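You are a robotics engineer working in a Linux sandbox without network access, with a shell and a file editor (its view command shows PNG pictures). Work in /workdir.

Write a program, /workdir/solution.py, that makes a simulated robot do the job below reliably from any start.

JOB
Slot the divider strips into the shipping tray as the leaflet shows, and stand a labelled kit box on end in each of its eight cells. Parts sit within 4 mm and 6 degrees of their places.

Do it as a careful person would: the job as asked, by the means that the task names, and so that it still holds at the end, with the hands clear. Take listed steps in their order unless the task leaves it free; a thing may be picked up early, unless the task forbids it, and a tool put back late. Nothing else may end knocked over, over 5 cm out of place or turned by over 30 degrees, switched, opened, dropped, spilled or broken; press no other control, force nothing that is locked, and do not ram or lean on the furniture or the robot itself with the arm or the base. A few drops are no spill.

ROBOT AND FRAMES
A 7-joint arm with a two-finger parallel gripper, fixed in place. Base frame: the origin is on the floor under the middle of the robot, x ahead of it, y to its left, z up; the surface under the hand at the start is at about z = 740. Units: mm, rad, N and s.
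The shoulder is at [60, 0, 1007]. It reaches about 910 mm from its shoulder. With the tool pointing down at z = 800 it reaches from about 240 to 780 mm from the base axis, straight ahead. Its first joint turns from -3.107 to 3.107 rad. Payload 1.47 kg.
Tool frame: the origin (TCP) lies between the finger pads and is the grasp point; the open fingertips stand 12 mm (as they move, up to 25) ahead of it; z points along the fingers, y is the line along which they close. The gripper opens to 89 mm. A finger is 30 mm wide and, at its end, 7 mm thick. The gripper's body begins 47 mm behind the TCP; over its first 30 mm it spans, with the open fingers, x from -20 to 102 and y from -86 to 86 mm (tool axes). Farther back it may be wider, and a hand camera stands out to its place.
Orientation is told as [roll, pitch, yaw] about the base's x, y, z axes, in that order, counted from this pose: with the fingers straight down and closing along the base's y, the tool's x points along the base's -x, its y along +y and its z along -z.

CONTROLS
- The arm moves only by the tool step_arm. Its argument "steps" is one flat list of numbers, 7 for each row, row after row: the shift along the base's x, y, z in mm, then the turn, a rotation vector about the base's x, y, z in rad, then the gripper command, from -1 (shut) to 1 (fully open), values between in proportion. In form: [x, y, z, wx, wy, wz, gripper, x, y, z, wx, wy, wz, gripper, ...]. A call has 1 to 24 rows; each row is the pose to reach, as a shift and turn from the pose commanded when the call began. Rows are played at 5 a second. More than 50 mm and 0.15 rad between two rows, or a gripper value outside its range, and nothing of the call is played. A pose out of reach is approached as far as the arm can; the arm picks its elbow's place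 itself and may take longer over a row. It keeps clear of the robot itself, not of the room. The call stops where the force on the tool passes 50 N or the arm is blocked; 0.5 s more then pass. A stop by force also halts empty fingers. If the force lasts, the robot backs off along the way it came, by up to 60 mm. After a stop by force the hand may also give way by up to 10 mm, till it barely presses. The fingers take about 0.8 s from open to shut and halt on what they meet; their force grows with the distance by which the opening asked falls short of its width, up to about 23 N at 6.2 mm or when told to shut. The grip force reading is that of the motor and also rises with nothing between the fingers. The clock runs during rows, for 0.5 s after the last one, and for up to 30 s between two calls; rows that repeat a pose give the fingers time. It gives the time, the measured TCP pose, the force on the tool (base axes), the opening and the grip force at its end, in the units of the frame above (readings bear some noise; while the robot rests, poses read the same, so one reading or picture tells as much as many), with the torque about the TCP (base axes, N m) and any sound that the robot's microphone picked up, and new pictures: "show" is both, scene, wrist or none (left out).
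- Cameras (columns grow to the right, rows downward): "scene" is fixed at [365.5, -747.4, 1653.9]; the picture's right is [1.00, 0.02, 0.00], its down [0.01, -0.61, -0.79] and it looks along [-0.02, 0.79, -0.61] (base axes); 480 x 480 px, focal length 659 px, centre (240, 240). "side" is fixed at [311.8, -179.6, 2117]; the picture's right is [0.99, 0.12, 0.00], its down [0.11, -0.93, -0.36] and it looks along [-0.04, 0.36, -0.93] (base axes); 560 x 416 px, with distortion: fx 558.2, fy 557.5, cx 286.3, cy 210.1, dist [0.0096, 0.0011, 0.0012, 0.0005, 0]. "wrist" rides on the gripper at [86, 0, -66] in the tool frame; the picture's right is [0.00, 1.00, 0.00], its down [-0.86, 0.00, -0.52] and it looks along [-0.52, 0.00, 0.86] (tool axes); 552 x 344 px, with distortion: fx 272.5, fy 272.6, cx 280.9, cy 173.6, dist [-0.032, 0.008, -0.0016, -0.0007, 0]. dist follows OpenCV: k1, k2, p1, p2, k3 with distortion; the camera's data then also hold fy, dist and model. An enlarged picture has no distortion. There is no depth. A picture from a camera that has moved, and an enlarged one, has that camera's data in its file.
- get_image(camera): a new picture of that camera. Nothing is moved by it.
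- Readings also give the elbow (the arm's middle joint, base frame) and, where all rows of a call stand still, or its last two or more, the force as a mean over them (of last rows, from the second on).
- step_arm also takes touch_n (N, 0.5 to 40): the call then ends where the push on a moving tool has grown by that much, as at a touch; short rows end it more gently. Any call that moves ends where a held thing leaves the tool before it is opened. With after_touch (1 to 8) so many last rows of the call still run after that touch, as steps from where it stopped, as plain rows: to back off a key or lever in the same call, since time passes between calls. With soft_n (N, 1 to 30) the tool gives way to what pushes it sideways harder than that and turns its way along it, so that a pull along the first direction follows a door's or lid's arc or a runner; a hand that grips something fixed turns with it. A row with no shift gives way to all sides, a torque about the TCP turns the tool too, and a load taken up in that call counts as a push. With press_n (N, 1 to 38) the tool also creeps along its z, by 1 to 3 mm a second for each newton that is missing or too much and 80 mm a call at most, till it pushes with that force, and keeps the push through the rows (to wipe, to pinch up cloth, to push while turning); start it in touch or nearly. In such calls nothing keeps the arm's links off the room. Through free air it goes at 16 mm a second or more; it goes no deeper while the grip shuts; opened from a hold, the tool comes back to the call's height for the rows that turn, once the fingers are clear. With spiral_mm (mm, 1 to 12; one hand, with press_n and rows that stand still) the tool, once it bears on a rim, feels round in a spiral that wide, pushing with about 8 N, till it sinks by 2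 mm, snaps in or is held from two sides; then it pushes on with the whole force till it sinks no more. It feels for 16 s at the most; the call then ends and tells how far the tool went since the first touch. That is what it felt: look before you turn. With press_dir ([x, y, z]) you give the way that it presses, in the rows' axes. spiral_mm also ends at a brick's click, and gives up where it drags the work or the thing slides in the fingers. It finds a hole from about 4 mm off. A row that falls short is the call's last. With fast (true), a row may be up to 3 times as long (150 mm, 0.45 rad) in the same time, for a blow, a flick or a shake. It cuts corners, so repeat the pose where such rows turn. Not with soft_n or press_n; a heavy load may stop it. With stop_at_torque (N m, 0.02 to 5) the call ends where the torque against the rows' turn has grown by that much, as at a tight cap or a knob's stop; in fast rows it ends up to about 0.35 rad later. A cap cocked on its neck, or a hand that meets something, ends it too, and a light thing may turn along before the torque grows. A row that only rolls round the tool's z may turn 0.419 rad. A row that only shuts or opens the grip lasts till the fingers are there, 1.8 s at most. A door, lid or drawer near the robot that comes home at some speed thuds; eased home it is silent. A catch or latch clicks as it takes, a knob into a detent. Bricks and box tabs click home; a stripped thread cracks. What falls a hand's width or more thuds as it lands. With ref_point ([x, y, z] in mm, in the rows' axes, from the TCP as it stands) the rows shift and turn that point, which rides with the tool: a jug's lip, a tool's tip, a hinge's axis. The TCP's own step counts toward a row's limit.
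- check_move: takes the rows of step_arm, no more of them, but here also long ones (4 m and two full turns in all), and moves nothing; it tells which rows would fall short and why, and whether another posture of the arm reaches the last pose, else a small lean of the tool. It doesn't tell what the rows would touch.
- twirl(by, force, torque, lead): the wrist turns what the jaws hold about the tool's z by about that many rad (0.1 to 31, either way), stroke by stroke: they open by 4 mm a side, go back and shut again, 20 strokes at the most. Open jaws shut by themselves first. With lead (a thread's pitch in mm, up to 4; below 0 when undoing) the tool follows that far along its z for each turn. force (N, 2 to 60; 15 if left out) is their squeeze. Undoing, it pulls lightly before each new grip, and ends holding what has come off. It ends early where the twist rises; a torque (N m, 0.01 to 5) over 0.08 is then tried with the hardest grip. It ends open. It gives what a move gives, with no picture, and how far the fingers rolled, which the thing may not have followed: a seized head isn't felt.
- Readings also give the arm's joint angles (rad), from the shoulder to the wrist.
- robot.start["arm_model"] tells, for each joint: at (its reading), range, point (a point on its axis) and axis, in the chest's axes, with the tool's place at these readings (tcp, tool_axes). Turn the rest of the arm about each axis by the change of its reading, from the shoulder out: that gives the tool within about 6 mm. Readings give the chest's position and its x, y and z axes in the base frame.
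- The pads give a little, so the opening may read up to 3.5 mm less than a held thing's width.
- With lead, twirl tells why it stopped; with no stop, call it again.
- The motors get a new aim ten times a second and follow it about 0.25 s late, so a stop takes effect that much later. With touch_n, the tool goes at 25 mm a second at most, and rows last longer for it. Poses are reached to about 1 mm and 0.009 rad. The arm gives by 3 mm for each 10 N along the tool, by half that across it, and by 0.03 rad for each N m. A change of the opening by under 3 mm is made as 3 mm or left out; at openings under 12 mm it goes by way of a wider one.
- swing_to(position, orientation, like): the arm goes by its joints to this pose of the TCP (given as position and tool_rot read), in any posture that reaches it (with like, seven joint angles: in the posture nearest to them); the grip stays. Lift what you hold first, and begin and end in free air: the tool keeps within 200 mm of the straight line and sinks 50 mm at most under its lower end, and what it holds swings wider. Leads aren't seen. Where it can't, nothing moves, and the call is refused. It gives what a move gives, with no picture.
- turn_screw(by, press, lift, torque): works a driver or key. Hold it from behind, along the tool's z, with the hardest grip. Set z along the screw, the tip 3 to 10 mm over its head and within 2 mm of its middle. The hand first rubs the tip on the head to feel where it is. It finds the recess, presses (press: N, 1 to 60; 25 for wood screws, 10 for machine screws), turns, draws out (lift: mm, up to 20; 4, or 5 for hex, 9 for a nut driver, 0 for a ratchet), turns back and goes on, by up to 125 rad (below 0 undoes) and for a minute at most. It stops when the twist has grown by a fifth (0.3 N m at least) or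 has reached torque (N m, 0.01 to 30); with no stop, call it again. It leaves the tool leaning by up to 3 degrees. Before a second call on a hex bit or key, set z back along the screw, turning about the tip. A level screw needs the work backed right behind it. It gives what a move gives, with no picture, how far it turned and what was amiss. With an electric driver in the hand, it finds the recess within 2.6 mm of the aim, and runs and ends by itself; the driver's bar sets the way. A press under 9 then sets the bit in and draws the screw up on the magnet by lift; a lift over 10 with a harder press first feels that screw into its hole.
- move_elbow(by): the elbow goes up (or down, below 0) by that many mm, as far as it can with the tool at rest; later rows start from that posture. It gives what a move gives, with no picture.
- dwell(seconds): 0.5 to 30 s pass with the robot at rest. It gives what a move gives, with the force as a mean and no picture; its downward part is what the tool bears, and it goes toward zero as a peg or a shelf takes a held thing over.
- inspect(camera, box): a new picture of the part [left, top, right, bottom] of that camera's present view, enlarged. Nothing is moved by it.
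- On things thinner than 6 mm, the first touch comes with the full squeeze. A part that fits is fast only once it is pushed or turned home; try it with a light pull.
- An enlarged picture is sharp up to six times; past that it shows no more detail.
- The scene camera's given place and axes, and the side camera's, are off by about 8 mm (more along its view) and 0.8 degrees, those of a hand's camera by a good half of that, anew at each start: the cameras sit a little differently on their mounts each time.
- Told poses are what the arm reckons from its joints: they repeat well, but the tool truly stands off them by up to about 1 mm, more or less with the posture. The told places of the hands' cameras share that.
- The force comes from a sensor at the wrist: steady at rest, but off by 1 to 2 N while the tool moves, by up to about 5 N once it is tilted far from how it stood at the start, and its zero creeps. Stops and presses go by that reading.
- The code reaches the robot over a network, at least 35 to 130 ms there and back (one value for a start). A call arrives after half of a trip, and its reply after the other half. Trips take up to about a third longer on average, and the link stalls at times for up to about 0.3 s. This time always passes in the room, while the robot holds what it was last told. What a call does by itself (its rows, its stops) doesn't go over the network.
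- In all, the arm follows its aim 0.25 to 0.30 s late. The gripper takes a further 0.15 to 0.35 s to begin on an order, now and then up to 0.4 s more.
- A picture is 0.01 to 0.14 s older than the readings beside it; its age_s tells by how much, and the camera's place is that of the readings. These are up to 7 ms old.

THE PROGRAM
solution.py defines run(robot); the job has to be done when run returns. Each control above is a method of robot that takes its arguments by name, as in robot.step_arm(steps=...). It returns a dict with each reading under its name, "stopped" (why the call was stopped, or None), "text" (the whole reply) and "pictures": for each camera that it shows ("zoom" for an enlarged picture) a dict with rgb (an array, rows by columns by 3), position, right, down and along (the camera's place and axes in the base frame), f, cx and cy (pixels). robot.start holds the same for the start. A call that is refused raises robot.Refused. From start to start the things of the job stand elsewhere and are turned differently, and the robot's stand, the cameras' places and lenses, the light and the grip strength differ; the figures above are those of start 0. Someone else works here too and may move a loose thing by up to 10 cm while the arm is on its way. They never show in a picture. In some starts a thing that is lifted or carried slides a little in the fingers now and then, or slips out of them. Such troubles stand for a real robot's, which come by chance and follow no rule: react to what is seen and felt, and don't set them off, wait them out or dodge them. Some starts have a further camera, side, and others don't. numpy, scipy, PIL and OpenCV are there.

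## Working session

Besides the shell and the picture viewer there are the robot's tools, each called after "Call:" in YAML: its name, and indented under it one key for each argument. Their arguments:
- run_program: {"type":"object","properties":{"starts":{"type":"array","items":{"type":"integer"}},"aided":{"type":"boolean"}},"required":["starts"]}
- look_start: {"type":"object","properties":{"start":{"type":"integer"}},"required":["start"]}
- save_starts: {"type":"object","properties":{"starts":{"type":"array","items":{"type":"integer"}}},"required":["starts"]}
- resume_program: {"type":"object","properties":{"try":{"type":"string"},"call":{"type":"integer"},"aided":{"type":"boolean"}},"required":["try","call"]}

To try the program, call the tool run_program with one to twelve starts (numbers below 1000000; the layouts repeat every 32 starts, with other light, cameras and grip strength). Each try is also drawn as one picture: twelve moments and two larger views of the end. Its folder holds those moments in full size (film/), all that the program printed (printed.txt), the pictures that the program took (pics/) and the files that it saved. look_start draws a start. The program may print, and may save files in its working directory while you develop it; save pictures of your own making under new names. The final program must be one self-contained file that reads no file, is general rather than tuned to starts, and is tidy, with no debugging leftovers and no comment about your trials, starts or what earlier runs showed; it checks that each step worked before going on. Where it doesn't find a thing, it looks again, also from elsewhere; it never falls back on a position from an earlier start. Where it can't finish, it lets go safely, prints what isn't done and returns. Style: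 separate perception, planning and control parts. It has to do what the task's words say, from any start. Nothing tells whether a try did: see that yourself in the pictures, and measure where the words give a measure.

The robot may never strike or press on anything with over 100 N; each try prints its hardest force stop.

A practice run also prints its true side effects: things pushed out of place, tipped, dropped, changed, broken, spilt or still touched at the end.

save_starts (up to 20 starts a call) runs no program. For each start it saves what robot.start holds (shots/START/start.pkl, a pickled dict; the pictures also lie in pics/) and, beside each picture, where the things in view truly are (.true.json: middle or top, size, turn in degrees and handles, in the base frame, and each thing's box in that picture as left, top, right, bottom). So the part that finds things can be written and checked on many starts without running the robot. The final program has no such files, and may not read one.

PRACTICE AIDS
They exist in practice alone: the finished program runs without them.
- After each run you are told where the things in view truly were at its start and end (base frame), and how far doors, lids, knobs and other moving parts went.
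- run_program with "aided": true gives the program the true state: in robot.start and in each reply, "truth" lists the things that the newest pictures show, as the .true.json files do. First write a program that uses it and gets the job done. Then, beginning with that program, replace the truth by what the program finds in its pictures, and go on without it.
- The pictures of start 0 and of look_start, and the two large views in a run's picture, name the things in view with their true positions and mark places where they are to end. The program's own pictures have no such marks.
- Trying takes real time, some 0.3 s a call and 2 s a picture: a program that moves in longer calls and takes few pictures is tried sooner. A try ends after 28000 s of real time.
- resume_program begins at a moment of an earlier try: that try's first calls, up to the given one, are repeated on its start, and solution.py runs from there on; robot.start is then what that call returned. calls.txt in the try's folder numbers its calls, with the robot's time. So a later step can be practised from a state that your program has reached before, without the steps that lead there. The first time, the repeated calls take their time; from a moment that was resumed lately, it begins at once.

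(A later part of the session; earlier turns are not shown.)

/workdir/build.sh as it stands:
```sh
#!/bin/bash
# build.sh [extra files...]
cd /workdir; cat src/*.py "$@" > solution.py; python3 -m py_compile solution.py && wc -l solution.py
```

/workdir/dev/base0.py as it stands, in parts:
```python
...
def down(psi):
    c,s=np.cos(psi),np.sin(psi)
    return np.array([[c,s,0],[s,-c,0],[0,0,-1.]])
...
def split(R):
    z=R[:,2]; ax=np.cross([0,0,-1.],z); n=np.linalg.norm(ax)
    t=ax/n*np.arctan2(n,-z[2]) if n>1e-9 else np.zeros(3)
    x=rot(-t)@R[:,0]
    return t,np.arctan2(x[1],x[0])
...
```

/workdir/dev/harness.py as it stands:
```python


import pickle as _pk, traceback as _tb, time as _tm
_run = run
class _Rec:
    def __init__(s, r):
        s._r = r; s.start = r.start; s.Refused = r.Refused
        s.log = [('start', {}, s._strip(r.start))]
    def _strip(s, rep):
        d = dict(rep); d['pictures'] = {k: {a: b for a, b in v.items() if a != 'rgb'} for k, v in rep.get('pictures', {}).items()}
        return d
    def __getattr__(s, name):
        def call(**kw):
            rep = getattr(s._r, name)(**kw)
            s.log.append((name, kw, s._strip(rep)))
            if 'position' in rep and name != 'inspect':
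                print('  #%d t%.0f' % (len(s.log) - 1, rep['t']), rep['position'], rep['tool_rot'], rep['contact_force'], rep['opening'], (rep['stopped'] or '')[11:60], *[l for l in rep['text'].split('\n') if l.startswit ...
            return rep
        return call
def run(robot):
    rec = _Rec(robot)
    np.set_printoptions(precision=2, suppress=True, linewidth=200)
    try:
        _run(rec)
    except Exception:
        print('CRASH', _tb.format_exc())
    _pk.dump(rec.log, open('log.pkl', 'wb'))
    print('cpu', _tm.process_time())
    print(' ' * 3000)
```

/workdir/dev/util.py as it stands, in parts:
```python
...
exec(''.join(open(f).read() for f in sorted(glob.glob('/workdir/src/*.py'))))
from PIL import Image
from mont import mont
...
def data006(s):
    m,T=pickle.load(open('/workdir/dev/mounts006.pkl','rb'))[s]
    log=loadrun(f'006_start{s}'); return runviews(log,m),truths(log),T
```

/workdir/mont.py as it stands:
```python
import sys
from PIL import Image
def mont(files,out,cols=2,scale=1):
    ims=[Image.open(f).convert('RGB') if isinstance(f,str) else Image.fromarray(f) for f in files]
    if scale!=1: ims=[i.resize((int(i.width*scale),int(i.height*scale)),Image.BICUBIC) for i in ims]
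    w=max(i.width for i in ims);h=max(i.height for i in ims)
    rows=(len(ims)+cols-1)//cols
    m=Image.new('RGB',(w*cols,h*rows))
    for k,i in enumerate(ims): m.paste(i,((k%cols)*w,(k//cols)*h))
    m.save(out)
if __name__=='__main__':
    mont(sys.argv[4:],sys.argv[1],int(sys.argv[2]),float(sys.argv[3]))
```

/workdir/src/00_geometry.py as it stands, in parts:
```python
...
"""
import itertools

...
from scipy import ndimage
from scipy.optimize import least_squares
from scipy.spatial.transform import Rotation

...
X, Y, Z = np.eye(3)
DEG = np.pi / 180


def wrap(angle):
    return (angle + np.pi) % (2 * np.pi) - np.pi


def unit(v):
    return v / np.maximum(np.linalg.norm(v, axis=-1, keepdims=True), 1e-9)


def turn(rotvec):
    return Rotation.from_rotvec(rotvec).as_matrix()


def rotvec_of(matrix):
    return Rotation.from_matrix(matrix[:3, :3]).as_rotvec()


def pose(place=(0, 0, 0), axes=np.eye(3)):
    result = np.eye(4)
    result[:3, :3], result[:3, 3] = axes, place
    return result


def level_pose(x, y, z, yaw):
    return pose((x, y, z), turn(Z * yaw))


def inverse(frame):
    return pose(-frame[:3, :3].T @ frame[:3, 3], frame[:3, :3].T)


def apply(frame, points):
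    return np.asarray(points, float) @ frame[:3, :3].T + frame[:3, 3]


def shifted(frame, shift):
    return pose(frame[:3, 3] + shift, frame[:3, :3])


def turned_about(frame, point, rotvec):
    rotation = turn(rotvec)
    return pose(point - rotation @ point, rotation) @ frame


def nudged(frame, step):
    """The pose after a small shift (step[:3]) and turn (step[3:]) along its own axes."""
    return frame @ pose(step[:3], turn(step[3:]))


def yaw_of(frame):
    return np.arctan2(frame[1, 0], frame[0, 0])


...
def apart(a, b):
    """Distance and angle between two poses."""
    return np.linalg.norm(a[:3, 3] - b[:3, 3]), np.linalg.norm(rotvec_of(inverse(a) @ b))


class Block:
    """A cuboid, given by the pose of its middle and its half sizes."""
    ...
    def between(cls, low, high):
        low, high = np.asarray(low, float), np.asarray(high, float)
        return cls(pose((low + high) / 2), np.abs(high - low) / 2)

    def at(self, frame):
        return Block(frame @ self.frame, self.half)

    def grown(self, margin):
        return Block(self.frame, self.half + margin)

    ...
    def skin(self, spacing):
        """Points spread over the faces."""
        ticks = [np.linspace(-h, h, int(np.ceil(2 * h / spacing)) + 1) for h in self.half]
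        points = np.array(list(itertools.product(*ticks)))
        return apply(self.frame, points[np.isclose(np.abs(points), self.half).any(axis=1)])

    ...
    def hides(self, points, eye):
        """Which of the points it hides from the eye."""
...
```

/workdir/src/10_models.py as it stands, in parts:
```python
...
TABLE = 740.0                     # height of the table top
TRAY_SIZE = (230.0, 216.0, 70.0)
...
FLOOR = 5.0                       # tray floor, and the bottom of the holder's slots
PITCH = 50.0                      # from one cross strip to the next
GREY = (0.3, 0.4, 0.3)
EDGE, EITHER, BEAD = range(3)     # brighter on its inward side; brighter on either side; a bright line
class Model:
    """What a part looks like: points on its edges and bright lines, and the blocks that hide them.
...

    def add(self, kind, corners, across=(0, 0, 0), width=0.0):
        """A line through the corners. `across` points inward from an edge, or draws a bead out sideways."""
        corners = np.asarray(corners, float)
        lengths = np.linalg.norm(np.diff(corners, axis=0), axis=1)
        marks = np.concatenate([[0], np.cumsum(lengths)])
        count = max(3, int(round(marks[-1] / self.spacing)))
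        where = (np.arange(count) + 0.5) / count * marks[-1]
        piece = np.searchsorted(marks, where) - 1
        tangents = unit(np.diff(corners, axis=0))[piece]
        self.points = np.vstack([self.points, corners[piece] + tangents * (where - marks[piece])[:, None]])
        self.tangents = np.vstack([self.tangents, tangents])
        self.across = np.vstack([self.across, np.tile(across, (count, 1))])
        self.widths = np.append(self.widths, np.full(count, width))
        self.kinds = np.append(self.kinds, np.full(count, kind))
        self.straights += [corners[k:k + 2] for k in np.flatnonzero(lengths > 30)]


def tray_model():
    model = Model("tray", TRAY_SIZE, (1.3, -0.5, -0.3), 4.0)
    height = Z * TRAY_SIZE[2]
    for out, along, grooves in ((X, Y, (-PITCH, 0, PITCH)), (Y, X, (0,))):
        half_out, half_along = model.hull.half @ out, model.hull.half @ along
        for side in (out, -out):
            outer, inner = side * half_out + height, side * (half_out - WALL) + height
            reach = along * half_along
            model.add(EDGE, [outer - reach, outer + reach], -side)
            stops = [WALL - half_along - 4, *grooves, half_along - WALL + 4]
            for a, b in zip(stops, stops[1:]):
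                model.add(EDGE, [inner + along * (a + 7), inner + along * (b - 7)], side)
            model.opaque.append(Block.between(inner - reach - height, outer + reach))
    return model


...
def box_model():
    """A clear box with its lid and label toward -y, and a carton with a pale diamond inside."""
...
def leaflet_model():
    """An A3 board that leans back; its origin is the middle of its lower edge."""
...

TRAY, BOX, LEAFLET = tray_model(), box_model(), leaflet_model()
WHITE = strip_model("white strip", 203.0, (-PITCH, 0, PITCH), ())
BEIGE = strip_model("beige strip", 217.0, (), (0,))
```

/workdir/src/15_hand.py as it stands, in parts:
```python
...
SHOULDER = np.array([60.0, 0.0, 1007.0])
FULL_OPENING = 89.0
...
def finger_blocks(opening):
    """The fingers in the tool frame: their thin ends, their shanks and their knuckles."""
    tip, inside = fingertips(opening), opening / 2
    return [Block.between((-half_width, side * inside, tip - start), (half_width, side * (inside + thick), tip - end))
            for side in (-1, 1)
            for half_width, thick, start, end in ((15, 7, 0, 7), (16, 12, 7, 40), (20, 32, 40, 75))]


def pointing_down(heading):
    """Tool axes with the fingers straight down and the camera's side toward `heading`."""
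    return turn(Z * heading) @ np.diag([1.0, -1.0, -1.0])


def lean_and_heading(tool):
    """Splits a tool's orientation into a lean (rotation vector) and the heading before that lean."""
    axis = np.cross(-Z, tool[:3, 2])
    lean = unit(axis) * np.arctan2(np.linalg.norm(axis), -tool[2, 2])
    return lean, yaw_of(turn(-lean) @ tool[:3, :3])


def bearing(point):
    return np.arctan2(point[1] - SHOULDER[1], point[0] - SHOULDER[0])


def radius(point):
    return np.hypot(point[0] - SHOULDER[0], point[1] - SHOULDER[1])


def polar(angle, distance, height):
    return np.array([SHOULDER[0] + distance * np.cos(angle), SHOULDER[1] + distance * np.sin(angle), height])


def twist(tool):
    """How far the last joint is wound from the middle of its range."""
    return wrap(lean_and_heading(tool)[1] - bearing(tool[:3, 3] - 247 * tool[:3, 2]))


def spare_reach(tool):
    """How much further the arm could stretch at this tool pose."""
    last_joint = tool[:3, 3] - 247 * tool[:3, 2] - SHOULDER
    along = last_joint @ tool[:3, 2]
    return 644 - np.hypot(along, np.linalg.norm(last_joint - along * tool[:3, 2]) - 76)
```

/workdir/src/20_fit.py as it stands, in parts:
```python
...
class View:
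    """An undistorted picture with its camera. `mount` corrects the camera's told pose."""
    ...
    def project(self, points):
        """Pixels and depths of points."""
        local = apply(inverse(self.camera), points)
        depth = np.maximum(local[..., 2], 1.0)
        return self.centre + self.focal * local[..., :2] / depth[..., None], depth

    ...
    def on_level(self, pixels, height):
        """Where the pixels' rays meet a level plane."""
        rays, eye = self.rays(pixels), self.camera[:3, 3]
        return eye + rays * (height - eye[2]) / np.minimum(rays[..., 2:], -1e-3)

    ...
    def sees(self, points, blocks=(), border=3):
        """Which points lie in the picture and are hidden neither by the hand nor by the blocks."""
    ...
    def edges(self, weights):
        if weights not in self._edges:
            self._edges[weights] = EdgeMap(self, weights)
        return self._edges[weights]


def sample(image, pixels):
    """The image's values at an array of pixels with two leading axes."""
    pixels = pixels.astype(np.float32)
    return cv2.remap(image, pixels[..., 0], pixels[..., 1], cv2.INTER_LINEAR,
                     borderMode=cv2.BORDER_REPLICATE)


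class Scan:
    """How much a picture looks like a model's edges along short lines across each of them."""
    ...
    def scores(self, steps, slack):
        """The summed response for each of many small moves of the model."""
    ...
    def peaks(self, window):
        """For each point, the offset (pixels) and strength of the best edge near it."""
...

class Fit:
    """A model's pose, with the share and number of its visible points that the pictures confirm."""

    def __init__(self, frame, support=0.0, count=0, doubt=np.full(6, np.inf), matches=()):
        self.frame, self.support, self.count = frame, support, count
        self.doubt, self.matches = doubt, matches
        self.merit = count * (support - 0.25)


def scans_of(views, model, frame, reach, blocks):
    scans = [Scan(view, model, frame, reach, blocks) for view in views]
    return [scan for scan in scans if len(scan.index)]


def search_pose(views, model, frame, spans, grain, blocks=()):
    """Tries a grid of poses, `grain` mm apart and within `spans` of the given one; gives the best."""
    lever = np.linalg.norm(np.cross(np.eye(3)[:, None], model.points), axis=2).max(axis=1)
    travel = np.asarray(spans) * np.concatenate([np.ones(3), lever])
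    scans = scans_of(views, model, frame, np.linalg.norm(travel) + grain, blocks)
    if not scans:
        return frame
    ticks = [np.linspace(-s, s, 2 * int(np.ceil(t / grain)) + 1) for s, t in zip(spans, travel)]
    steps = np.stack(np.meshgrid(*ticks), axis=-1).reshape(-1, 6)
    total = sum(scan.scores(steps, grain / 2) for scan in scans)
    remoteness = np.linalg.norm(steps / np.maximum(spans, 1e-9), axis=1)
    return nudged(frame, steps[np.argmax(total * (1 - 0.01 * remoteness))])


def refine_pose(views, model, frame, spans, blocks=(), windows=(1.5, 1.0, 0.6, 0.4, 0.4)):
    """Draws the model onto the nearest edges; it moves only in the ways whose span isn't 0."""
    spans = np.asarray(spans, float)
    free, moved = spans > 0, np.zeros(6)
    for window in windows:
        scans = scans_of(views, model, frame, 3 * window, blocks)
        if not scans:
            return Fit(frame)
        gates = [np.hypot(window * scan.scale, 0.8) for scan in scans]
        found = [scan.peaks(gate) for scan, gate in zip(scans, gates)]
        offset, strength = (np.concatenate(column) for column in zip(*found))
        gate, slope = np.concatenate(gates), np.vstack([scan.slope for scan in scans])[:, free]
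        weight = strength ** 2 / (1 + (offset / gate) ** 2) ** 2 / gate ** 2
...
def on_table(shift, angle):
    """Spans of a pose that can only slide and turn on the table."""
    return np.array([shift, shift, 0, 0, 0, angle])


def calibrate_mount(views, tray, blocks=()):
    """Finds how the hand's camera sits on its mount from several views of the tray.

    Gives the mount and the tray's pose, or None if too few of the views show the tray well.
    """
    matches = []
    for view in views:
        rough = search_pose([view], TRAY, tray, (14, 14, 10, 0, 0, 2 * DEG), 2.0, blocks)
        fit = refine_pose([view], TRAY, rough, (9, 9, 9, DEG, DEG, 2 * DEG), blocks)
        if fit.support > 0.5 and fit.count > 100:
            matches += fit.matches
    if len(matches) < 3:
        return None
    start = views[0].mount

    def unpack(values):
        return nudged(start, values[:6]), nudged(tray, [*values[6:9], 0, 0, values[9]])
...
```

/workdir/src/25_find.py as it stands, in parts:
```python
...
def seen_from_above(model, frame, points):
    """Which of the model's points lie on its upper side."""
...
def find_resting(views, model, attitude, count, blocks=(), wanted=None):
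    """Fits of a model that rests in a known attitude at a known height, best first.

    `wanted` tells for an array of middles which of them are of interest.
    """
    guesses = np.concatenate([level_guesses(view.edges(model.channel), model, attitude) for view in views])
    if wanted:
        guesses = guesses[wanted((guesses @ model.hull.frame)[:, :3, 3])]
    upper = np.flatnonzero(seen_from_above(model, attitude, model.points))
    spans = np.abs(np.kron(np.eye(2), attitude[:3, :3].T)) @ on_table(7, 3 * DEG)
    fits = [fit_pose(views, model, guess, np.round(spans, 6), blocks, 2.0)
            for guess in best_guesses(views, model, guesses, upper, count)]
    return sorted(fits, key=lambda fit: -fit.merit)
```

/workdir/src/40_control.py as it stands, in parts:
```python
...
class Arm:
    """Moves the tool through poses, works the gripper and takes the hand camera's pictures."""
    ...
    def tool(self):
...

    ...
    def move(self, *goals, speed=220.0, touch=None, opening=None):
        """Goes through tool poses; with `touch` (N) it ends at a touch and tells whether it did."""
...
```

View /workdir/viz/b.png

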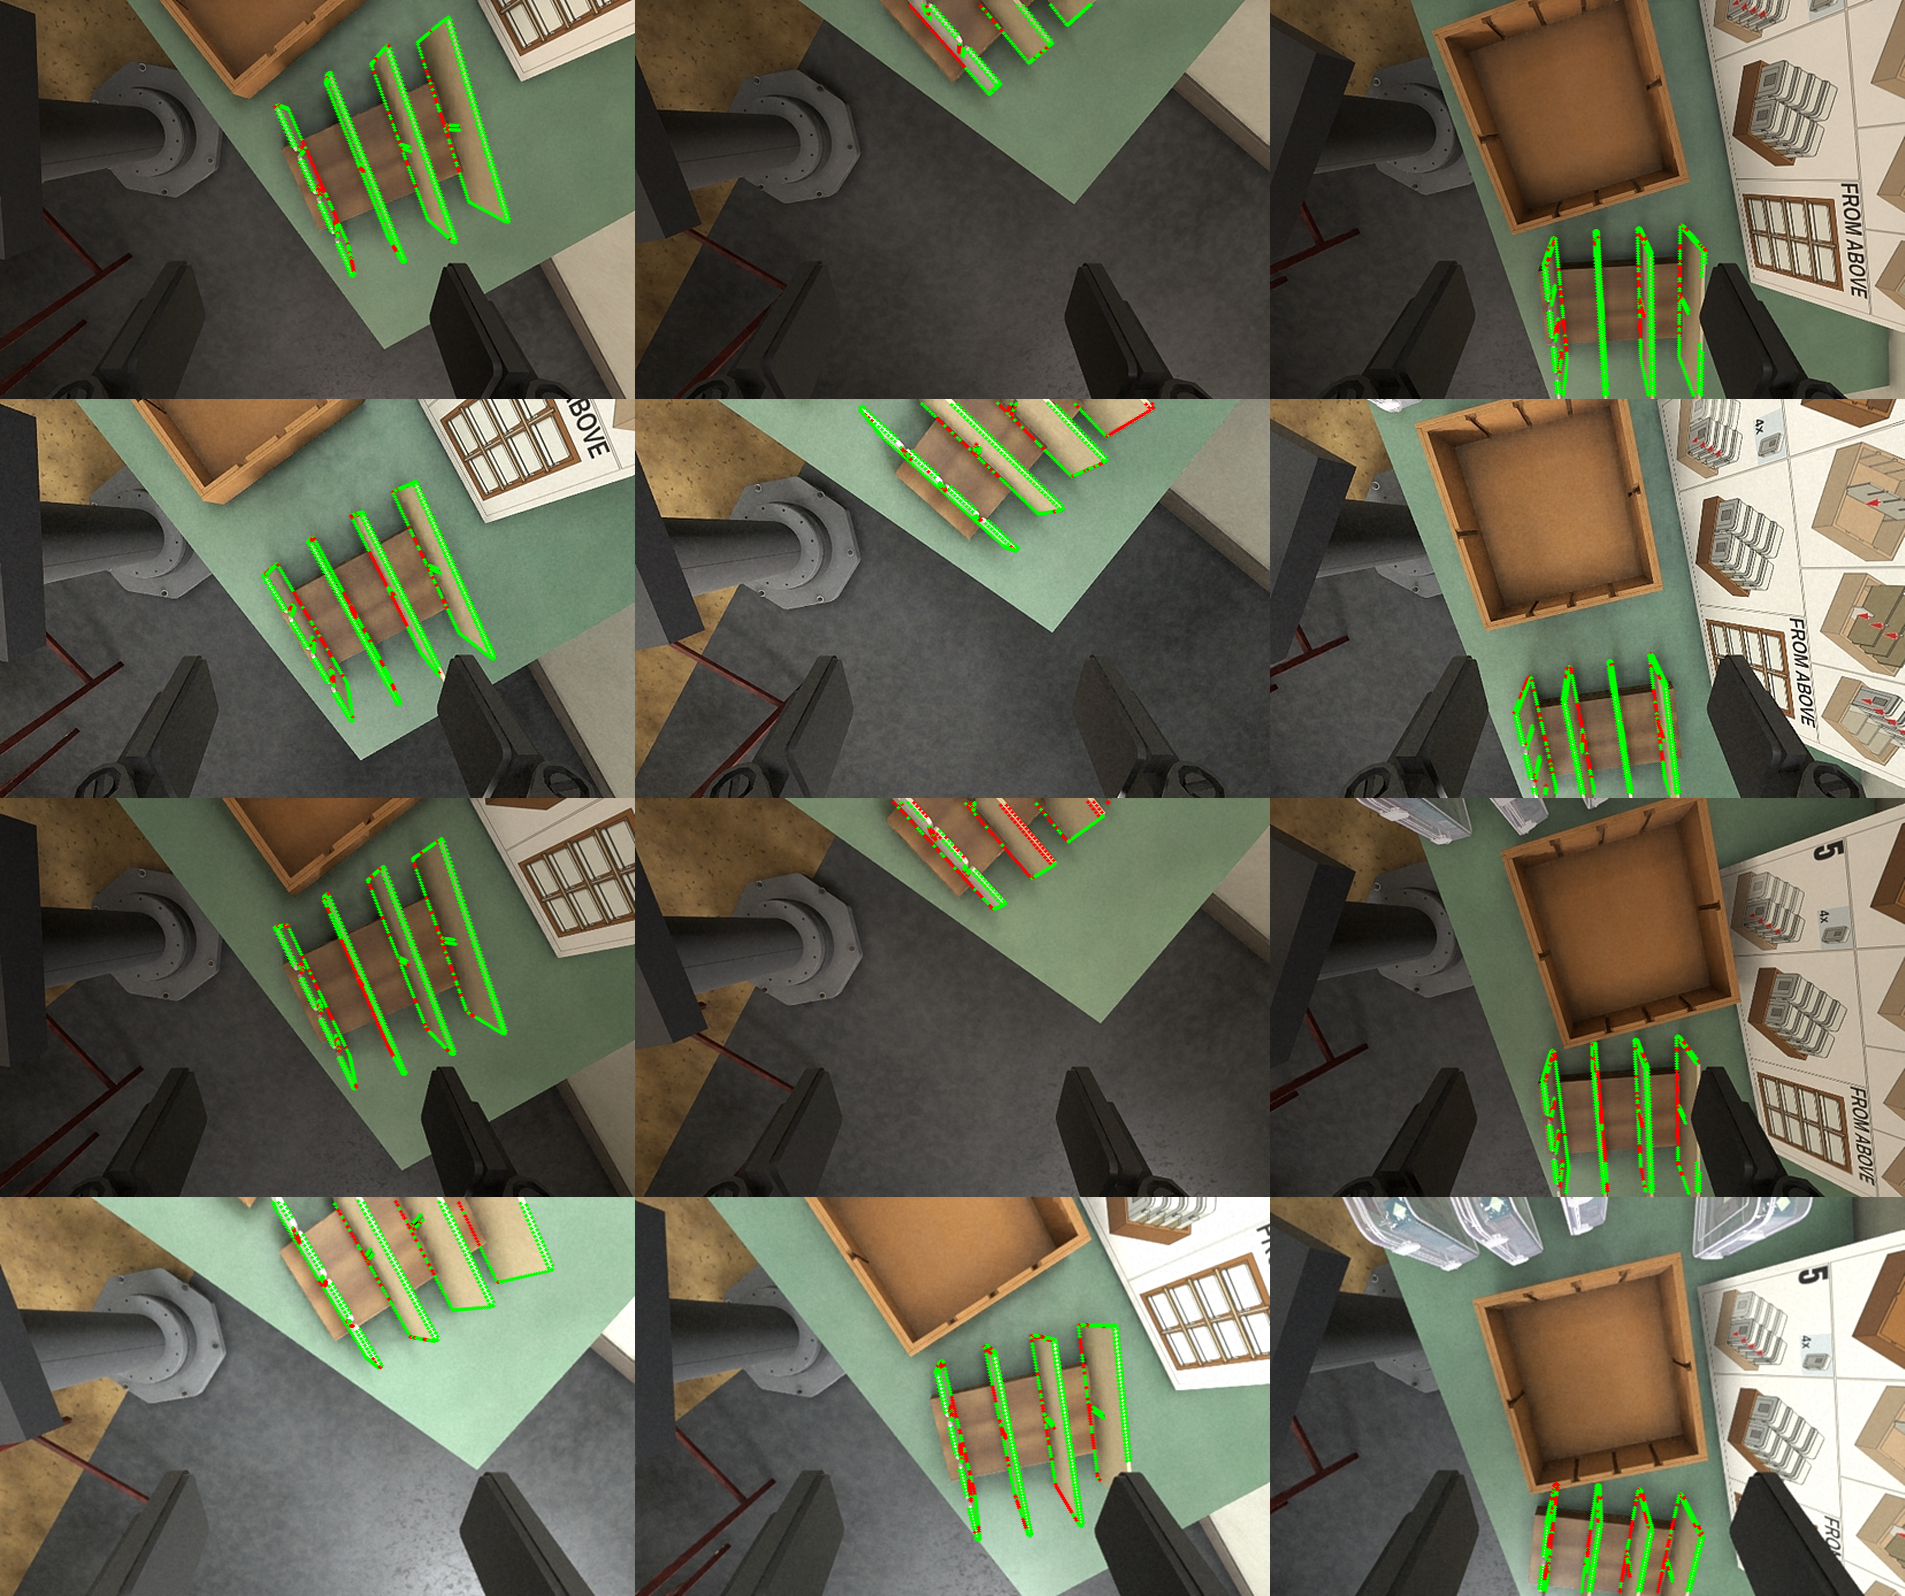

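```bash
cd /workdir && cat > dev/post.py <<'E'
def run(robot):
    arm=Arm(robot)
    def J(tag): print(tag,np.array(arm.reading['joint angles']),arm.reading['elbow'],round(twist(arm.tool),2))
    J('start'); print(robot.start['arm_model'])
    arm.move(shifted(arm.tool,Z*(1100-arm.tool[2,3]))); J('up')
    try:
        arm.reading=robot.move_elbow(by=60); J('elbow'); print(arm.reading['text'][:300])
    except Exception as e: print(e)
    def unwind():
        q=arm.reading['joint angles']
        arm.reading=robot.swing_to(position=arm.reading['position'],orientation=arm.reading['tool_rot'],like=[float(bearing(arm.tool[:3,3])),q[1],0,q[3],0,q[5],-float(twist(arm.tool))]); J('swing'); print(arm.reading['text'][:200])
    unwind()
    for r in (450,380,540):
        for a in (90,70,50,30,10,-10,30,70):
            arm.move(pose(polar(a*DEG,r,1100),pointing_down((a+90)*DEG))); J('r%d a%d'%(r,a))
    for tw in (150,0,-150): arm.move(pose(polar(70*DEG,430,1080),pointing_down((70+tw)*DEG))); J('tw')
    unwind()
    print(robot.check_move(steps=[300,300,0,0,0,0,1]))
E
./build.sh dev/post.py dev/harness.py; cd dev; python3 -c "
from util import *
for s in range(20):
    st=pickle.load(open(f'/workdir/shots/{s}/start.pkl','rb')); v=View(st['pictures']['scene'],np.eye(4)); P=v.on_level(v.centre,790); print(s,round(bearing(P)/DEG),round(radius(P)),'hand',round(bearing(st['position'])/DEG),round(radius(st['position'])),st['position'][2],end=' | ')
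"
```

```text
814 solution.py
0 53 462 hand 74 454 1068.0 | 1 58 498 hand 107 397 1092.0 | 2 44 528 hand 12 333 1069.5 | 3 43 475 hand 37 414 1093.1 | 4 43 464 hand 61 486 1078.8 | 5 40 427 hand 93 494 1017.9 | 6 37 572 hand -1 343 1060.3 | 7 36 554 hand 17 405 1006.6 | 8 49 540 hand 63 351 1029.7 | 9 37 506 hand 94 376 1028.3 | 10 42 557 hand 70 420 1026.3 | 11 43 438 hand 86 446 1024.5 | 12 57 566 hand 91 488 1081.4 | 13 34 472 hand 41 416 1090.1 | 14 51 429 hand 93 471 1018.2 | 15 48 414 hand 10 413 1028.1 | 16 40 611 hand 23 346 1080.6 | 17 39 443 hand 32 411 1062.9 | 18 49 399 hand 91 397 1048.5 | 19 45 543 hand 85 394 1073.6 | 
```

Call:
run_program:
  starts: [2]
  aided: true

```text
start 2: the program ran to its end; ended at 63 s after 32 calls; force stops 0; side effects: none; picture: runs/007_start2/film.png
truly, at the start (base frame, mm): shipping tray middle [390.0, 395.0, 775.0], turned -43.0 degrees; white divider strip middle [525.0, 53.0, 789.0], turned -34.0 degrees; beige divider strip middle [558.0, 103.0, 789.0], turned -34.0 degrees; beige divider strip middle [591.0, 153.0, 789.0], turned -34.0 degrees; beige divider strip middle [624.0, 203.0, 789.0], turned -34.0 degrees; labelled kit box middle [151.0, 404.0, 815.0], turned -62.0 degrees; labelled kit box middle [190.0, 477.0, 815.0], turned -55.0 degrees; labelled kit box middle [244.0, 540.0, 815.0], turned -23.0 degrees; labelled kit box middle [328.0, 627.0, 815.0], turned -17.0 degrees; labelled kit box middle [42.0, 538.0, 815.0], turned -26.0 degrees; labelled kit box middle [101.0, 611.0, 815.0], turned -54.0 degrees; labelled kit box middle [160.0, 654.0, 815.0], turned -46.0 degrees; labelled kit box middle [267.0, 763.0, 815.0], turned -23.0 degrees; strip holder middle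 [574.0, 128.0, 751.0], turned -34.0 degrees
truly, at the end (base frame, mm): shipping tray middle [390.0, 395.0, 775.0], turned -43.0 degrees; white divider strip middle [525.0, 53.0, 789.0], turned -34.0 degrees; beige divider strip middle [558.0, 103.0, 789.0], turned -34.0 degrees; beige divider strip middle [591.0, 153.0, 789.0], turned -34.0 degrees; beige divider strip middle [624.0, 203.0, 789.0], turned -34.0 degrees; labelled kit box middle [151.0, 404.0, 815.0], turned -62.0 degrees; labelled kit box middle [190.0, 477.0, 815.0], turned -55.0 degrees; labelled kit box middle [244.0, 540.0, 815.0], turned -23.0 degrees; labelled kit box middle [328.0, 627.0, 815.0], turned -17.0 degrees; labelled kit box middle [42.0, 538.0, 815.0], turned -26.0 degrees; labelled kit box middle [101.0, 611.0, 815.0], turned -54.0 degrees; labelled kit box middle [160.0, 654.0, 815.0], turned -46.0 degrees; labelled kit box middle [267.0, 763.0, 815.0], turned -23.0 degrees
```

```bash
cd /workdir; grep -v '^  #' runs/007_start2/printed.txt | cut -c1-1300 | head -70; ls runs | tail -3
```

```text
start [ 1.36 -0.81 -0.76  2.18 -0.52  1.6  -2.39] [57.2, -189.0, 1237.0] 2.94
{'at': [1.36397, -0.80948, -0.76411, 2.17712, -0.5236, 1.60466, -2.38604], 'range': [[-3.05433, 3.05433], [-2.02458, 2.05949], [-3.05433, 3.05433], [-0.05236, 3.15905], [-3.05433, 3.05433], [-1.65806, 3.10669], [-3.05433, 3.05433]], 'point': [[60.0, 0.0, 0.0], [60.0, 0.0, 0.0], [16.4, -207.6, 202.1], [57.4, -189.5, 229.6], [330.7, 16.1, 309.1], [330.7, 16.1, 309.1], [385.9, 68.7, 212.3]], 'axis': [[0.0, 0.0, 1.0], [-0.9787, 0.2054, 0.0], [-0.1487, -0.7085, 0.6899], [-0.6085, 0.6154, 0.5009], [0.7253, 0.6875, 0.0364], [-0.688, 0.7257, 0.0015], [0.0008, 0.0028, -1.0]], 'slides': [False, False, False, False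, False, False, False], 'tcp': [386.1, 69.1, 62.5], 'tool_axes': [[-1.0, -0.0031, -0.0008], [-0.0031, 1.0, 0.0028], [0.0008, 0.0028, -1.0]]}
up [ 1.37 -0.78 -0.73  2.08 -0.49  1.67 -2.4 ] [59.0, -182.0, 1242.9] 2.94
elbow [ 0.56 -0.5  -0.25  2.12 -0.12  1.51 -2.81] [-16.0, -62.0, 1287.9] 2.94
t: 2.3
position: [386.1, 69.4, 1099.8]
tool_rot: [0.002, -0.002, 0.004]
contact_force: [0.0, 0.1, 0.0]
ft_torque: [0.0, -0.01, 0.0]
opening: 88.8
gripper_force: 0.0
joint angles: [0.555, -0.504, -0.253, 2.115, -0.12, 1.515, -2.806]
elbow: [-16.0, -62.0, 1287.9]
chest position: [-0.1, 0.0, 1007.0]
ch
swing [ 0.23 -0.48 -0.01  2.12 -0.01  1.5  -2.93] [-28.0, -21.1, 1291.0] 2.94
t: 3.5
position: [386.1, 69.8, 1099.8]
tool_rot: [0.002, -0.002, 0.004]
contact_force: [0.0, -0.1, -0.1]
ft_torque: [0.01, 0.0, 0.01]
opening: 88.8
gripper_force: 0.0
joint angles: [0.227, -0.485, -0.
r450 a90 [ 0.31 -0.23  1.12  1.75  0.21  1.5  -1.75] [3.0, 31.1, 1297.2] 1.57
r450 a70 [ 0.19 -0.16  0.94  1.76  0.14  1.48 -1.68] [35.3, 38.0, 1301.2] 1.57
r450 a50 [ 0.01 -0.15  0.79  1.77  0.1   1.47 -1.66] [52.9, 37.1, 1302.1] 1.56
r450 a30 [-0.13 -0.1   0.61  1.75  0.06  1.48 -1.62] [76.1, 27.9, 1303.1] 1.57
r450 a10 [-0.27 -0.1   0.42  1.77  0.04  1.47 -1.61] [81.9, 15.8, 1303.0] 1.57
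r450 a-10 [-0.41 -0.09  0.23  1.76  0.02  1.47 -1.59] [86.0, 0.8, 1303.9] 1.57
r450 a30 [-0.13 -0.11  0.61  1.76  0.06  1.48 -1.62] [75.1, 27.8, 1302.9] 1.57
r450 a70 [ 0.15 -0.17  0.97  1.76  0.14  1.48 -1.69] [31.8, 40.1, 1301.0] 1.57
r380 a90 [ 0.48 -0.54  0.8   1.97  0.38  1.56 -1.94] [-63.2, -22.0, 1277.0] 1.58
r380 a70 [ 0.3  -0.46  0.71  1.98  0.29  1.53 -1.85] [-40.2, 4.1, 1287.0] 1.57
r380 a50 [ 0.16 -0.4   0.56  1.99  0.21  1.5  -1.77] [-16.1, 14.9, 1294.1] 1.57
r380 a30 [-0.01 -0.37  0.42  1.99  0.15  1.49 -1.72] [-1.1, 21.9, 1297.1] 1.57
r380 a10 [-0.14 -0.34  0.26  1.99  0.09  1.49 -1.65] [13.1, 20.0, 1299.9] 1.57
r380 a-10 [-0.32 -0.32  0.12  1.98  0.04  1.48 -1.6 ] [20.9, 20.1, 1301.0] 1.57
r380 a30 [-0.01 -0.37  0.42  2.    0.15  1.48 -1.72] [-1.0, 22.1, 1296.9] 1.58
r380 a70 [ 0.32 -0.46  0.7   1.97  0.28  1.53 -1.84] [-38.9, 3.0, 1288.1] 1.56
r540 a90 [ 0.73  0.43  1.14  1.34 -0.39  1.61 -1.32] [134.9, 131.0, 1263.9] 1.57
r540 a70 [ 0.43  0.38  1.04  1.36 -0.33  1.58 -1.36] [160.9, 97.0, 1269.9] 1.57
r540 a50 [ 0.16  0.33  0.9   1.37 -0.26  1.56 -1.4 ] [178.2, 60.9, 1272.9] 1.57
r540 a30 [-0.12  0.32  0.81  1.36 -0.23  1.56 -1.43] [188.9, 23.1, 1274.0] 1.57
r540 a10 [-0.34  0.28  0.64  1.36 -0.17  1.56 -1.46] [186.0, -11.0, 1276.1] 1.57
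r540 a-10 [-0.55  0.26  0.46  1.36 -0.12  1.55 -1.49] [173.9, -42.9, 1277.9] 1.56
r540 a30 [-0.12  0.31  0.82  1.36 -0.23  1.56 -1.43] [187.9, 22.8, 1274.9] 1.57
r540 a70 [ 0.43  0.39  1.05  1.35 -0.34  1.59 -1.35] [164.0, 97.8, 1268.0] 1.57
tw [ 0.07 -0.33  0.97  1.89  0.28  1.45 -2.86] [-11.1, 38.1, 1294.0] 2.62
tw [-0.17 -0.5   1.09  1.88  0.45  1.51 -0.38] [-50.0, 65.9, 1276.0] 0.0
tw [-0.18 -0.51  1.1   1.88  0.45  1.51  2.24] [-51.0, 68.0, 1275.1] -2.62
swing [ 1.16 -0.17  0.06  1.9   0.01  1.41  2.61] [57.9, 4.1, 1304.8] -2.62
t: 63.3
position: [207.0, 404.5, 1079.3]
tool_rot: [0.0, -0.003, 1.742]
contact_force: [0.1, 0.1, 0.3]
ft_torque: [-0.02, 0.0, 0.0]
opening: 88.8
gripper_force: 0.2
joint angles: [1.161, -0.168, 0.056
{'stopped': None, 'text': 'would fall short: row 1 (row 1: the arm is stretched; short by 198.0 mm and 0.0 rad; no clear posture reaches the last pose from here)', 'would fall short': 'row 1 (row 1: the arm is stretched; short by 198.0 mm and 0.0 rad; no clear posture reaches the last pose from here)', 'truth': [{'name': 'shipping tray', 'centre': [390.0, 395.0, 775.0], 'size': [230.0, 216.0, 70.0], 'yaw': -43.0, 'tilt': 0, 'foot_top_z': [740.0, 810.0]}, {'name': 'white divider strip', 'centre': [525.0, 53.0, 789.0], 'size': [203.0, 4.0, 88.0], 'yaw': -34.0, 'tilt': 0, 'foot_top_z': [745.0, 833.0]}, {'name': 'beige divider strip', 'centre': [558.0, 103.0, 789.0], 'size': [217.0, 4.0, 88.0], 'yaw': -34.0, 'tilt': 0, 'foot_top_z': [745.0, 833.0]}, {'name': 'beige divider strip', 'centre': [591.0, 153.0, 789.0], 'size': [217.0, 4.0, 88.0], 'yaw': -34.0, 'tilt': 0, 'foot_top_z': [745.0, 833.0]}, {'name': 'beige divider strip', 'centre': [624.0, 203.0, 789.0], 'size': [217.0, 4.0, 88.0], 'yaw': -34.0, 'tilt': 0, 'foot_top_z': [745.0, 833.0]}, {'name':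 'labelled kit box', 'centre': [151.0, 404.0, 815.0], 'size': [98.0, 42.0, 150.0], 'yaw': -62.0, 'tilt': 0, 'foot_top_z': [740.0, 890.0]}, {'name': 'labelled kit box', 'centre': [190.0, 477.0, 815.0], 'size': [98.0, 42.0, 150.0], 'yaw': -
cpu 0.441652892
                                                                                                                                                                                                                                                                                                                                                                                                                                                                                                                                                                                                                                                                                                                                                                                                                                                                                                                                                                                                                                                                                                                                                                                                                                                                                                                                                    
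006_start8
006_start9
007_start2
```

```bash
cd /workdir && python3 - <<'E'
s=open('src/20_fit.py').read()
a=s.index("class Fit:"); b=s.index("def calibrate_mount")
s=s[:a]+'''class Fit:
    """A model's pose, with the share and number of its visible points that the pictures confirm.

    `doubt` is how far (mm) the model could shift before the pictures would speak against it.
    """

    def __init__(self, model, frame, support=0.0, count=0, doubt=np.inf, matches=()):
        self.model, self.frame, self.support, self.count = model, frame, support, count
        self.doubt, self.matches = doubt, matches
        self.merit = count * (support - 0.25)

    def holds(self, support=0.5, doubt=1.5):
        return self.support >= support and self.count >= 25 and self.doubt <= doubt


def freedom(shifts, degrees, about=np.eye(4)):
    """The ways a model may move, one a row: along and round the axes of a pose in its own frame."""
    pivot, axes = about[:3, 3], about[:3, :3].T
    rows = [[*(shift * axis), 0, 0, 0] for shift, axis in zip(shifts, axes) if shift]
    rows += [np.r_[np.cross(pivot, axis), axis] * angle * DEG for angle, axis in zip(degrees, axes) if angle]
    return np.array(rows)


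def on_the_level(frame, shift, degrees):
    """The freedom of a thing that can only slide and turn on what it rests on."""
    return freedom((shift, shift, 0), (0, 0, degrees), pose(axes=frame[:3, :3].T))


def scans_of(views, model, frame, reach, blocks):
    scans = [Scan(view, model, frame, reach, blocks) for view in views]
    return [scan for scan in scans if len(scan.index)]


def search_pose(views, model, frame, ways, grain, blocks=()):
    """Tries a grid of poses, `grain` mm apart and within `ways` of the given one; gives the best."""
    travel = np.linalg.norm(ways[:, None, :3] + np.cross(ways[:, None, 3:], model.points), axis=2).max(axis=1)
    scans = scans_of(views, model, frame, np.linalg.norm(travel) + grain, blocks)
    if not scans:
        return frame
    ticks = [np.arange(-count, count + 1) / max(count, 1) for count in np.int32(travel / grain)]
    shares = np.stack(np.meshgrid(*ticks), axis=-1).reshape(-1, len(ways))
    total = sum(scan.scores(shares @ ways, grain / 2) for scan in scans)
    return nudged(frame, shares[np.argmax(total * (1 - 0.01 * np.linalg.norm(shares, axis=1)))] @ ways)


def refine_pose(views, model, frame, ways, blocks=(), windows=(1.5, 1.0, 0.6, 0.4, 0.4)):
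    """Draws the model onto the nearest edges."""
    moved = np.zeros(len(ways))
    for window in windows:
        scans = scans_of(views, model, frame, 3 * window, blocks)
        if not scans:
            return Fit(model, frame)
        gates = [np.hypot(window * scan.scale, 0.9) for scan in scans]
        found = [scan.peaks(gate) for scan, gate in zip(scans, gates)]
        offset, strength = (np.concatenate(column) for column in zip(*found))
        gate, slope = np.concatenate(gates), np.vstack([scan.slope for scan in scans]) @ ways.T
        weight = strength ** 2 / (1 + (offset / gate) ** 2) ** 2 / gate ** 2
        stiffness = slope.T @ (slope * weight[:, None]) + np.eye(len(ways))
        step = np.linalg.solve(stiffness, slope.T @ (weight * offset) - moved)
        frame, moved = nudged(frame, step @ ways), moved + step
    level_shifts = (frame[:3, :3] @ ways[:, :3].T)[:2]
    doubt = np.sqrt(np.trace(level_shifts @ np.linalg.solve(stiffness, level_shifts.T)))
    matches = []
    for scan, limit, (shift, power) in zip(scans, gates, found):
        good = (np.abs(shift) < limit) & (power > 0.3)
        pixels = scan.pixels + scan.normal * shift[:, None]
        matches.append((scan.view, scan.index[good], pixels[good], scan.normal[good]))
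    count = sum(len(match[1]) for match in matches)
    return Fit(model, frame, count / len(offset), count, doubt, matches)


def fit_pose(views, model, frame, ways, blocks=(), grain=1.5):
    return refine_pose(views, model, search_pose(views, model, frame, ways, grain, blocks), ways, blocks)


'''+s[b:]
s=s.replace("(14, 14, 10, 0, 0, 2 * DEG), 2.0, blocks)","freedom((16, 16, 12), (0, 0, 2)), 2.0, blocks)").replace("(9, 9, 9, DEG, DEG, 2 * DEG), blocks)","freedom((9, 9, 9), (1, 1, 2)), blocks)")
open('src/20_fit.py','w').write(s)
s=open('src/25_find.py').read()
s=s.replace('''    spans = np.abs(np.kron(np.eye(2), attitude[:3, :3].T)) @ on_table(7, 3 * DEG)
    fits = [fit_pose(views, model, guess, np.round(spans, 6), blocks, 2.0)
''','''    fits = [fit_pose(views, model, guess, on_the_level(guess, 8, 4), blocks, 2.0)
''')
open('src/25_find.py','w').write(s)
s=open('src/10_models.py').read()
s=s.replace('''TRAY, BOX, LEAFLET = tray_model(), box_model(), leaflet_model()
''','''def holder_model():
    """The wooden block in whose slots the strips stand."""
    model = Model("strip holder", (120.0, 230.0, 22.0), BROWN, 4.0)
    model.opaque.append(model.hull)
    corners = np.array([(-60, -115, 22), (60, -115, 22), (60, 115, 22), (-60, 115, 22), (-60, -115, 22)])
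    for a, b in zip(corners, corners[1:]):
        model.add(EDGE, [a, b], unit(np.cross(Z, b - a)))
    return model


class Thing:
    """A model at a pose."""

    def __init__(self, model, frame):
        self.model, self.frame = model, frame

    @property
    def block(self):
        return self.model.hull.at(self.frame)

    @property
    def middle(self):
        return self.block.frame[:3, 3]

    def overlaps(self, other, depth=0.0):
        if np.linalg.norm(self.middle - other.middle) > np.linalg.norm(self.block.half + other.block.half):
            return False
        return other.block.distance(apply(self.frame, self.model.skin)).min() < -depth


TRAY, BOX, LEAFLET, HOLDER = tray_model(), box_model(), leaflet_model(), holder_model()
''')
s=s.replace('(1.3, -0.5, -0.3), 4.0)','BROWN, 4.0)').replace("GREY = (0.3, 0.4, 0.3)","GREY, BROWN = (0.3, 0.4, 0.3), (1.3, -0.5, -0.3)")
s=s.replace('''    def add(self, kind''','''    @functools.cached_property
    def skin(self):
        return self.hull.skin(8.0)

    def add(self, kind''')
s=s.rstrip()+'''

# The places in the tray's frame, in the leaflet's order: the white strip, the beige strips across
# it, the left column of boxes and then the right one, with their labels to the front.
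PLACES = [Thing(WHITE, level_pose(0, 0, FLOOR + 2, 90 * DEG)),
          *(Thing(BEIGE, level_pose(0, row * PITCH, FLOOR + 2, 0)) for row in (1, 0, -1)),
          *(Thing(BOX, level_pose(x, row * PITCH, FLOOR, 0))
            for x in (-53.5, 53.5) for row in (1.5, 0.5, -0.5, -1.5))]


'''
open('src/10_models.py','w').write(s)
s=open('src/00_geometry.py').read()
s=s.replace("import itertools","import copy\nimport functools\nimport itertools")
s=s.replace('''        points = np.array(list(itertools.product(*ticks)))
''','''        points = np.stack(np.meshgrid(*ticks), axis=-1).reshape(-1, 3)
''')
s=s.replace("DEG = np.pi / 180\n","DEG = np.pi / 180\nHALF_TURN = np.diag([-1.0, -1.0, 1.0, 1.0])\n")
open('src/00_geometry.py','w').write(s)
s=open('src/15_hand.py').read()
s=s.replace('''def pointing_down''','''@functools.lru_cache
def hand_points(opening):
    """Points on the fingers, their links, the gripper's body, the camera and the wrist."""
    links = opening / 2 + 42
    body = [Block.between((-20, -links, -110), (20, links, -47)), Block.between((-40, -65, -175), (40, 65, -77)),
            Block.between((20, -48, -110), (108, 48, -47)), Block.between((-50, -50, -300), (50, 50, -175))]
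    return np.vstack([block.skin(7.0) for block in finger_blocks(opening)] + [block.skin(16.0) for block in body])


def pointing_down''')
open('src/15_hand.py','w').write(s)
E
cat > src/27_scene.py <<'E'
# ======================================================================================
# Perception: what stands where
# ======================================================================================

def facing_the_robot(tray):
    """Of the tray's two like poses, the one whose front (-y) is toward the robot."""
    return tray if tray[:3, 1] @ (tray[:3, 3] - SHOULDER) > 0 else tray @ HALF_TURN


def like_poses(model, frame):
    """The poses that are as good as this one: a strip may be turned end for end."""
    return [frame] if model is BOX else [frame, frame @ HALF_TURN]


def blueness(views, strip, blocks):
    """The ratio of blue to red on a strip's faces."""
    points = apply(strip.frame, list(itertools.product((-85, -70, -35, -20, 20, 35, 70, 85), (-2.5, 2.5), (65, 78))))
    colours = [sample(view.rgb, view.project(points)[0][None])[0][view.sees(points, blocks)] for view in views]
    red, _, blue = np.vstack(colours).T
    return np.median(blue / (red + 1)) if len(red) else 0.0


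def apart_from_each_other(fits, count, support):
    """The things of the best fits, no two of them in one place."""
    things = []
    for fit in sorted(fits, key=lambda fit: -fit.merit):
        thing = Thing(fit.model, fit.frame)
        depth = 3.0 if fit.model is BOX else -8.0
        if fit.holds(support) and not any(thing.overlaps(other, depth) for other in things):
            things.append(thing)
    return things[:count]


class Scene:
    """The tray, the parts seated in it, the loose parts, and the things to keep clear of."""

    def __init__(self, tray):
        self.tray = Thing(TRAY, tray)
        self.seated = []     # the places that are filled
        self.loose = []
        self.fixtures = {}   # the leaflet and the strip holder, by model
        self.footings = []   # points where things were seen to stand on the table

    def target(self, place):
        return self.tray.frame @ place.frame

    def others(self, but=None):
        return [thing for thing in (*self.loose, *self.fixtures.values()) if thing is not but]

    def blocks(self, but=None):
        """Everything solid, less one thing."""
        in_tray = [place.block for place in self.seated] + ([] if but is self.tray else TRAY.opaque)
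        return [block.at(self.tray.frame) for block in in_tray] + [thing.block for thing in self.others(but)]

    def lacking(self, model):
        """How many parts of this kind are neither seated nor in sight."""
        known = sum(thing.model is model for thing in (*self.seated, *self.loose))
        return sum(place.model is model for place in PLACES) - known

    def confirm(self, thing, views, ways, support=0.5):
        """Tells whether a thing is near where it is thought to be, and corrects its pose if so."""
        fit = fit_pose(views, thing.model, thing.frame, ways, self.blocks(but=thing))
        trace("confirm", thing, fit)
        if fit.holds(support):
            thing.frame = fit.frame
        return fit.holds(support)

    def gone(self, view, but=None):
        """The loose parts that the view should show and doesn't."""
        missed = []
        for part in self.loose:
            blocks = self.blocks(but=part)
            top = apply(part.frame, part.model.points[seen_from_above(part.model, part.frame, part.model.points)])
            if part is not but and view.sees(top, blocks).mean() > 0.7:
                fit = fit_pose([view], part.model, part.frame, on_the_level(part.frame, 4, 2), blocks)
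                trace("gone?", part, fit)
                missed += [part] * (fit.support < 0.33)
        return missed

    def find_tray(self, views):
        """Finds the tray anew, with what is seated in it."""
        filled = copy.copy(TRAY)
        filled.opaque = TRAY.opaque + [place.block for place in self.seated]
        old = self.tray.frame
        blocks = [thing.block for thing in self.others()]
        for rough in find_resting(views, TRAY, pose(TABLE * Z), 6, blocks):
            frame = min(like_poses(TRAY, rough.frame), key=lambda frame: apart(frame, old)[1])
            fit = fit_pose(views, filled, frame, on_the_level(frame, 5, 2), blocks)
            trace("find tray", self.tray, fit)
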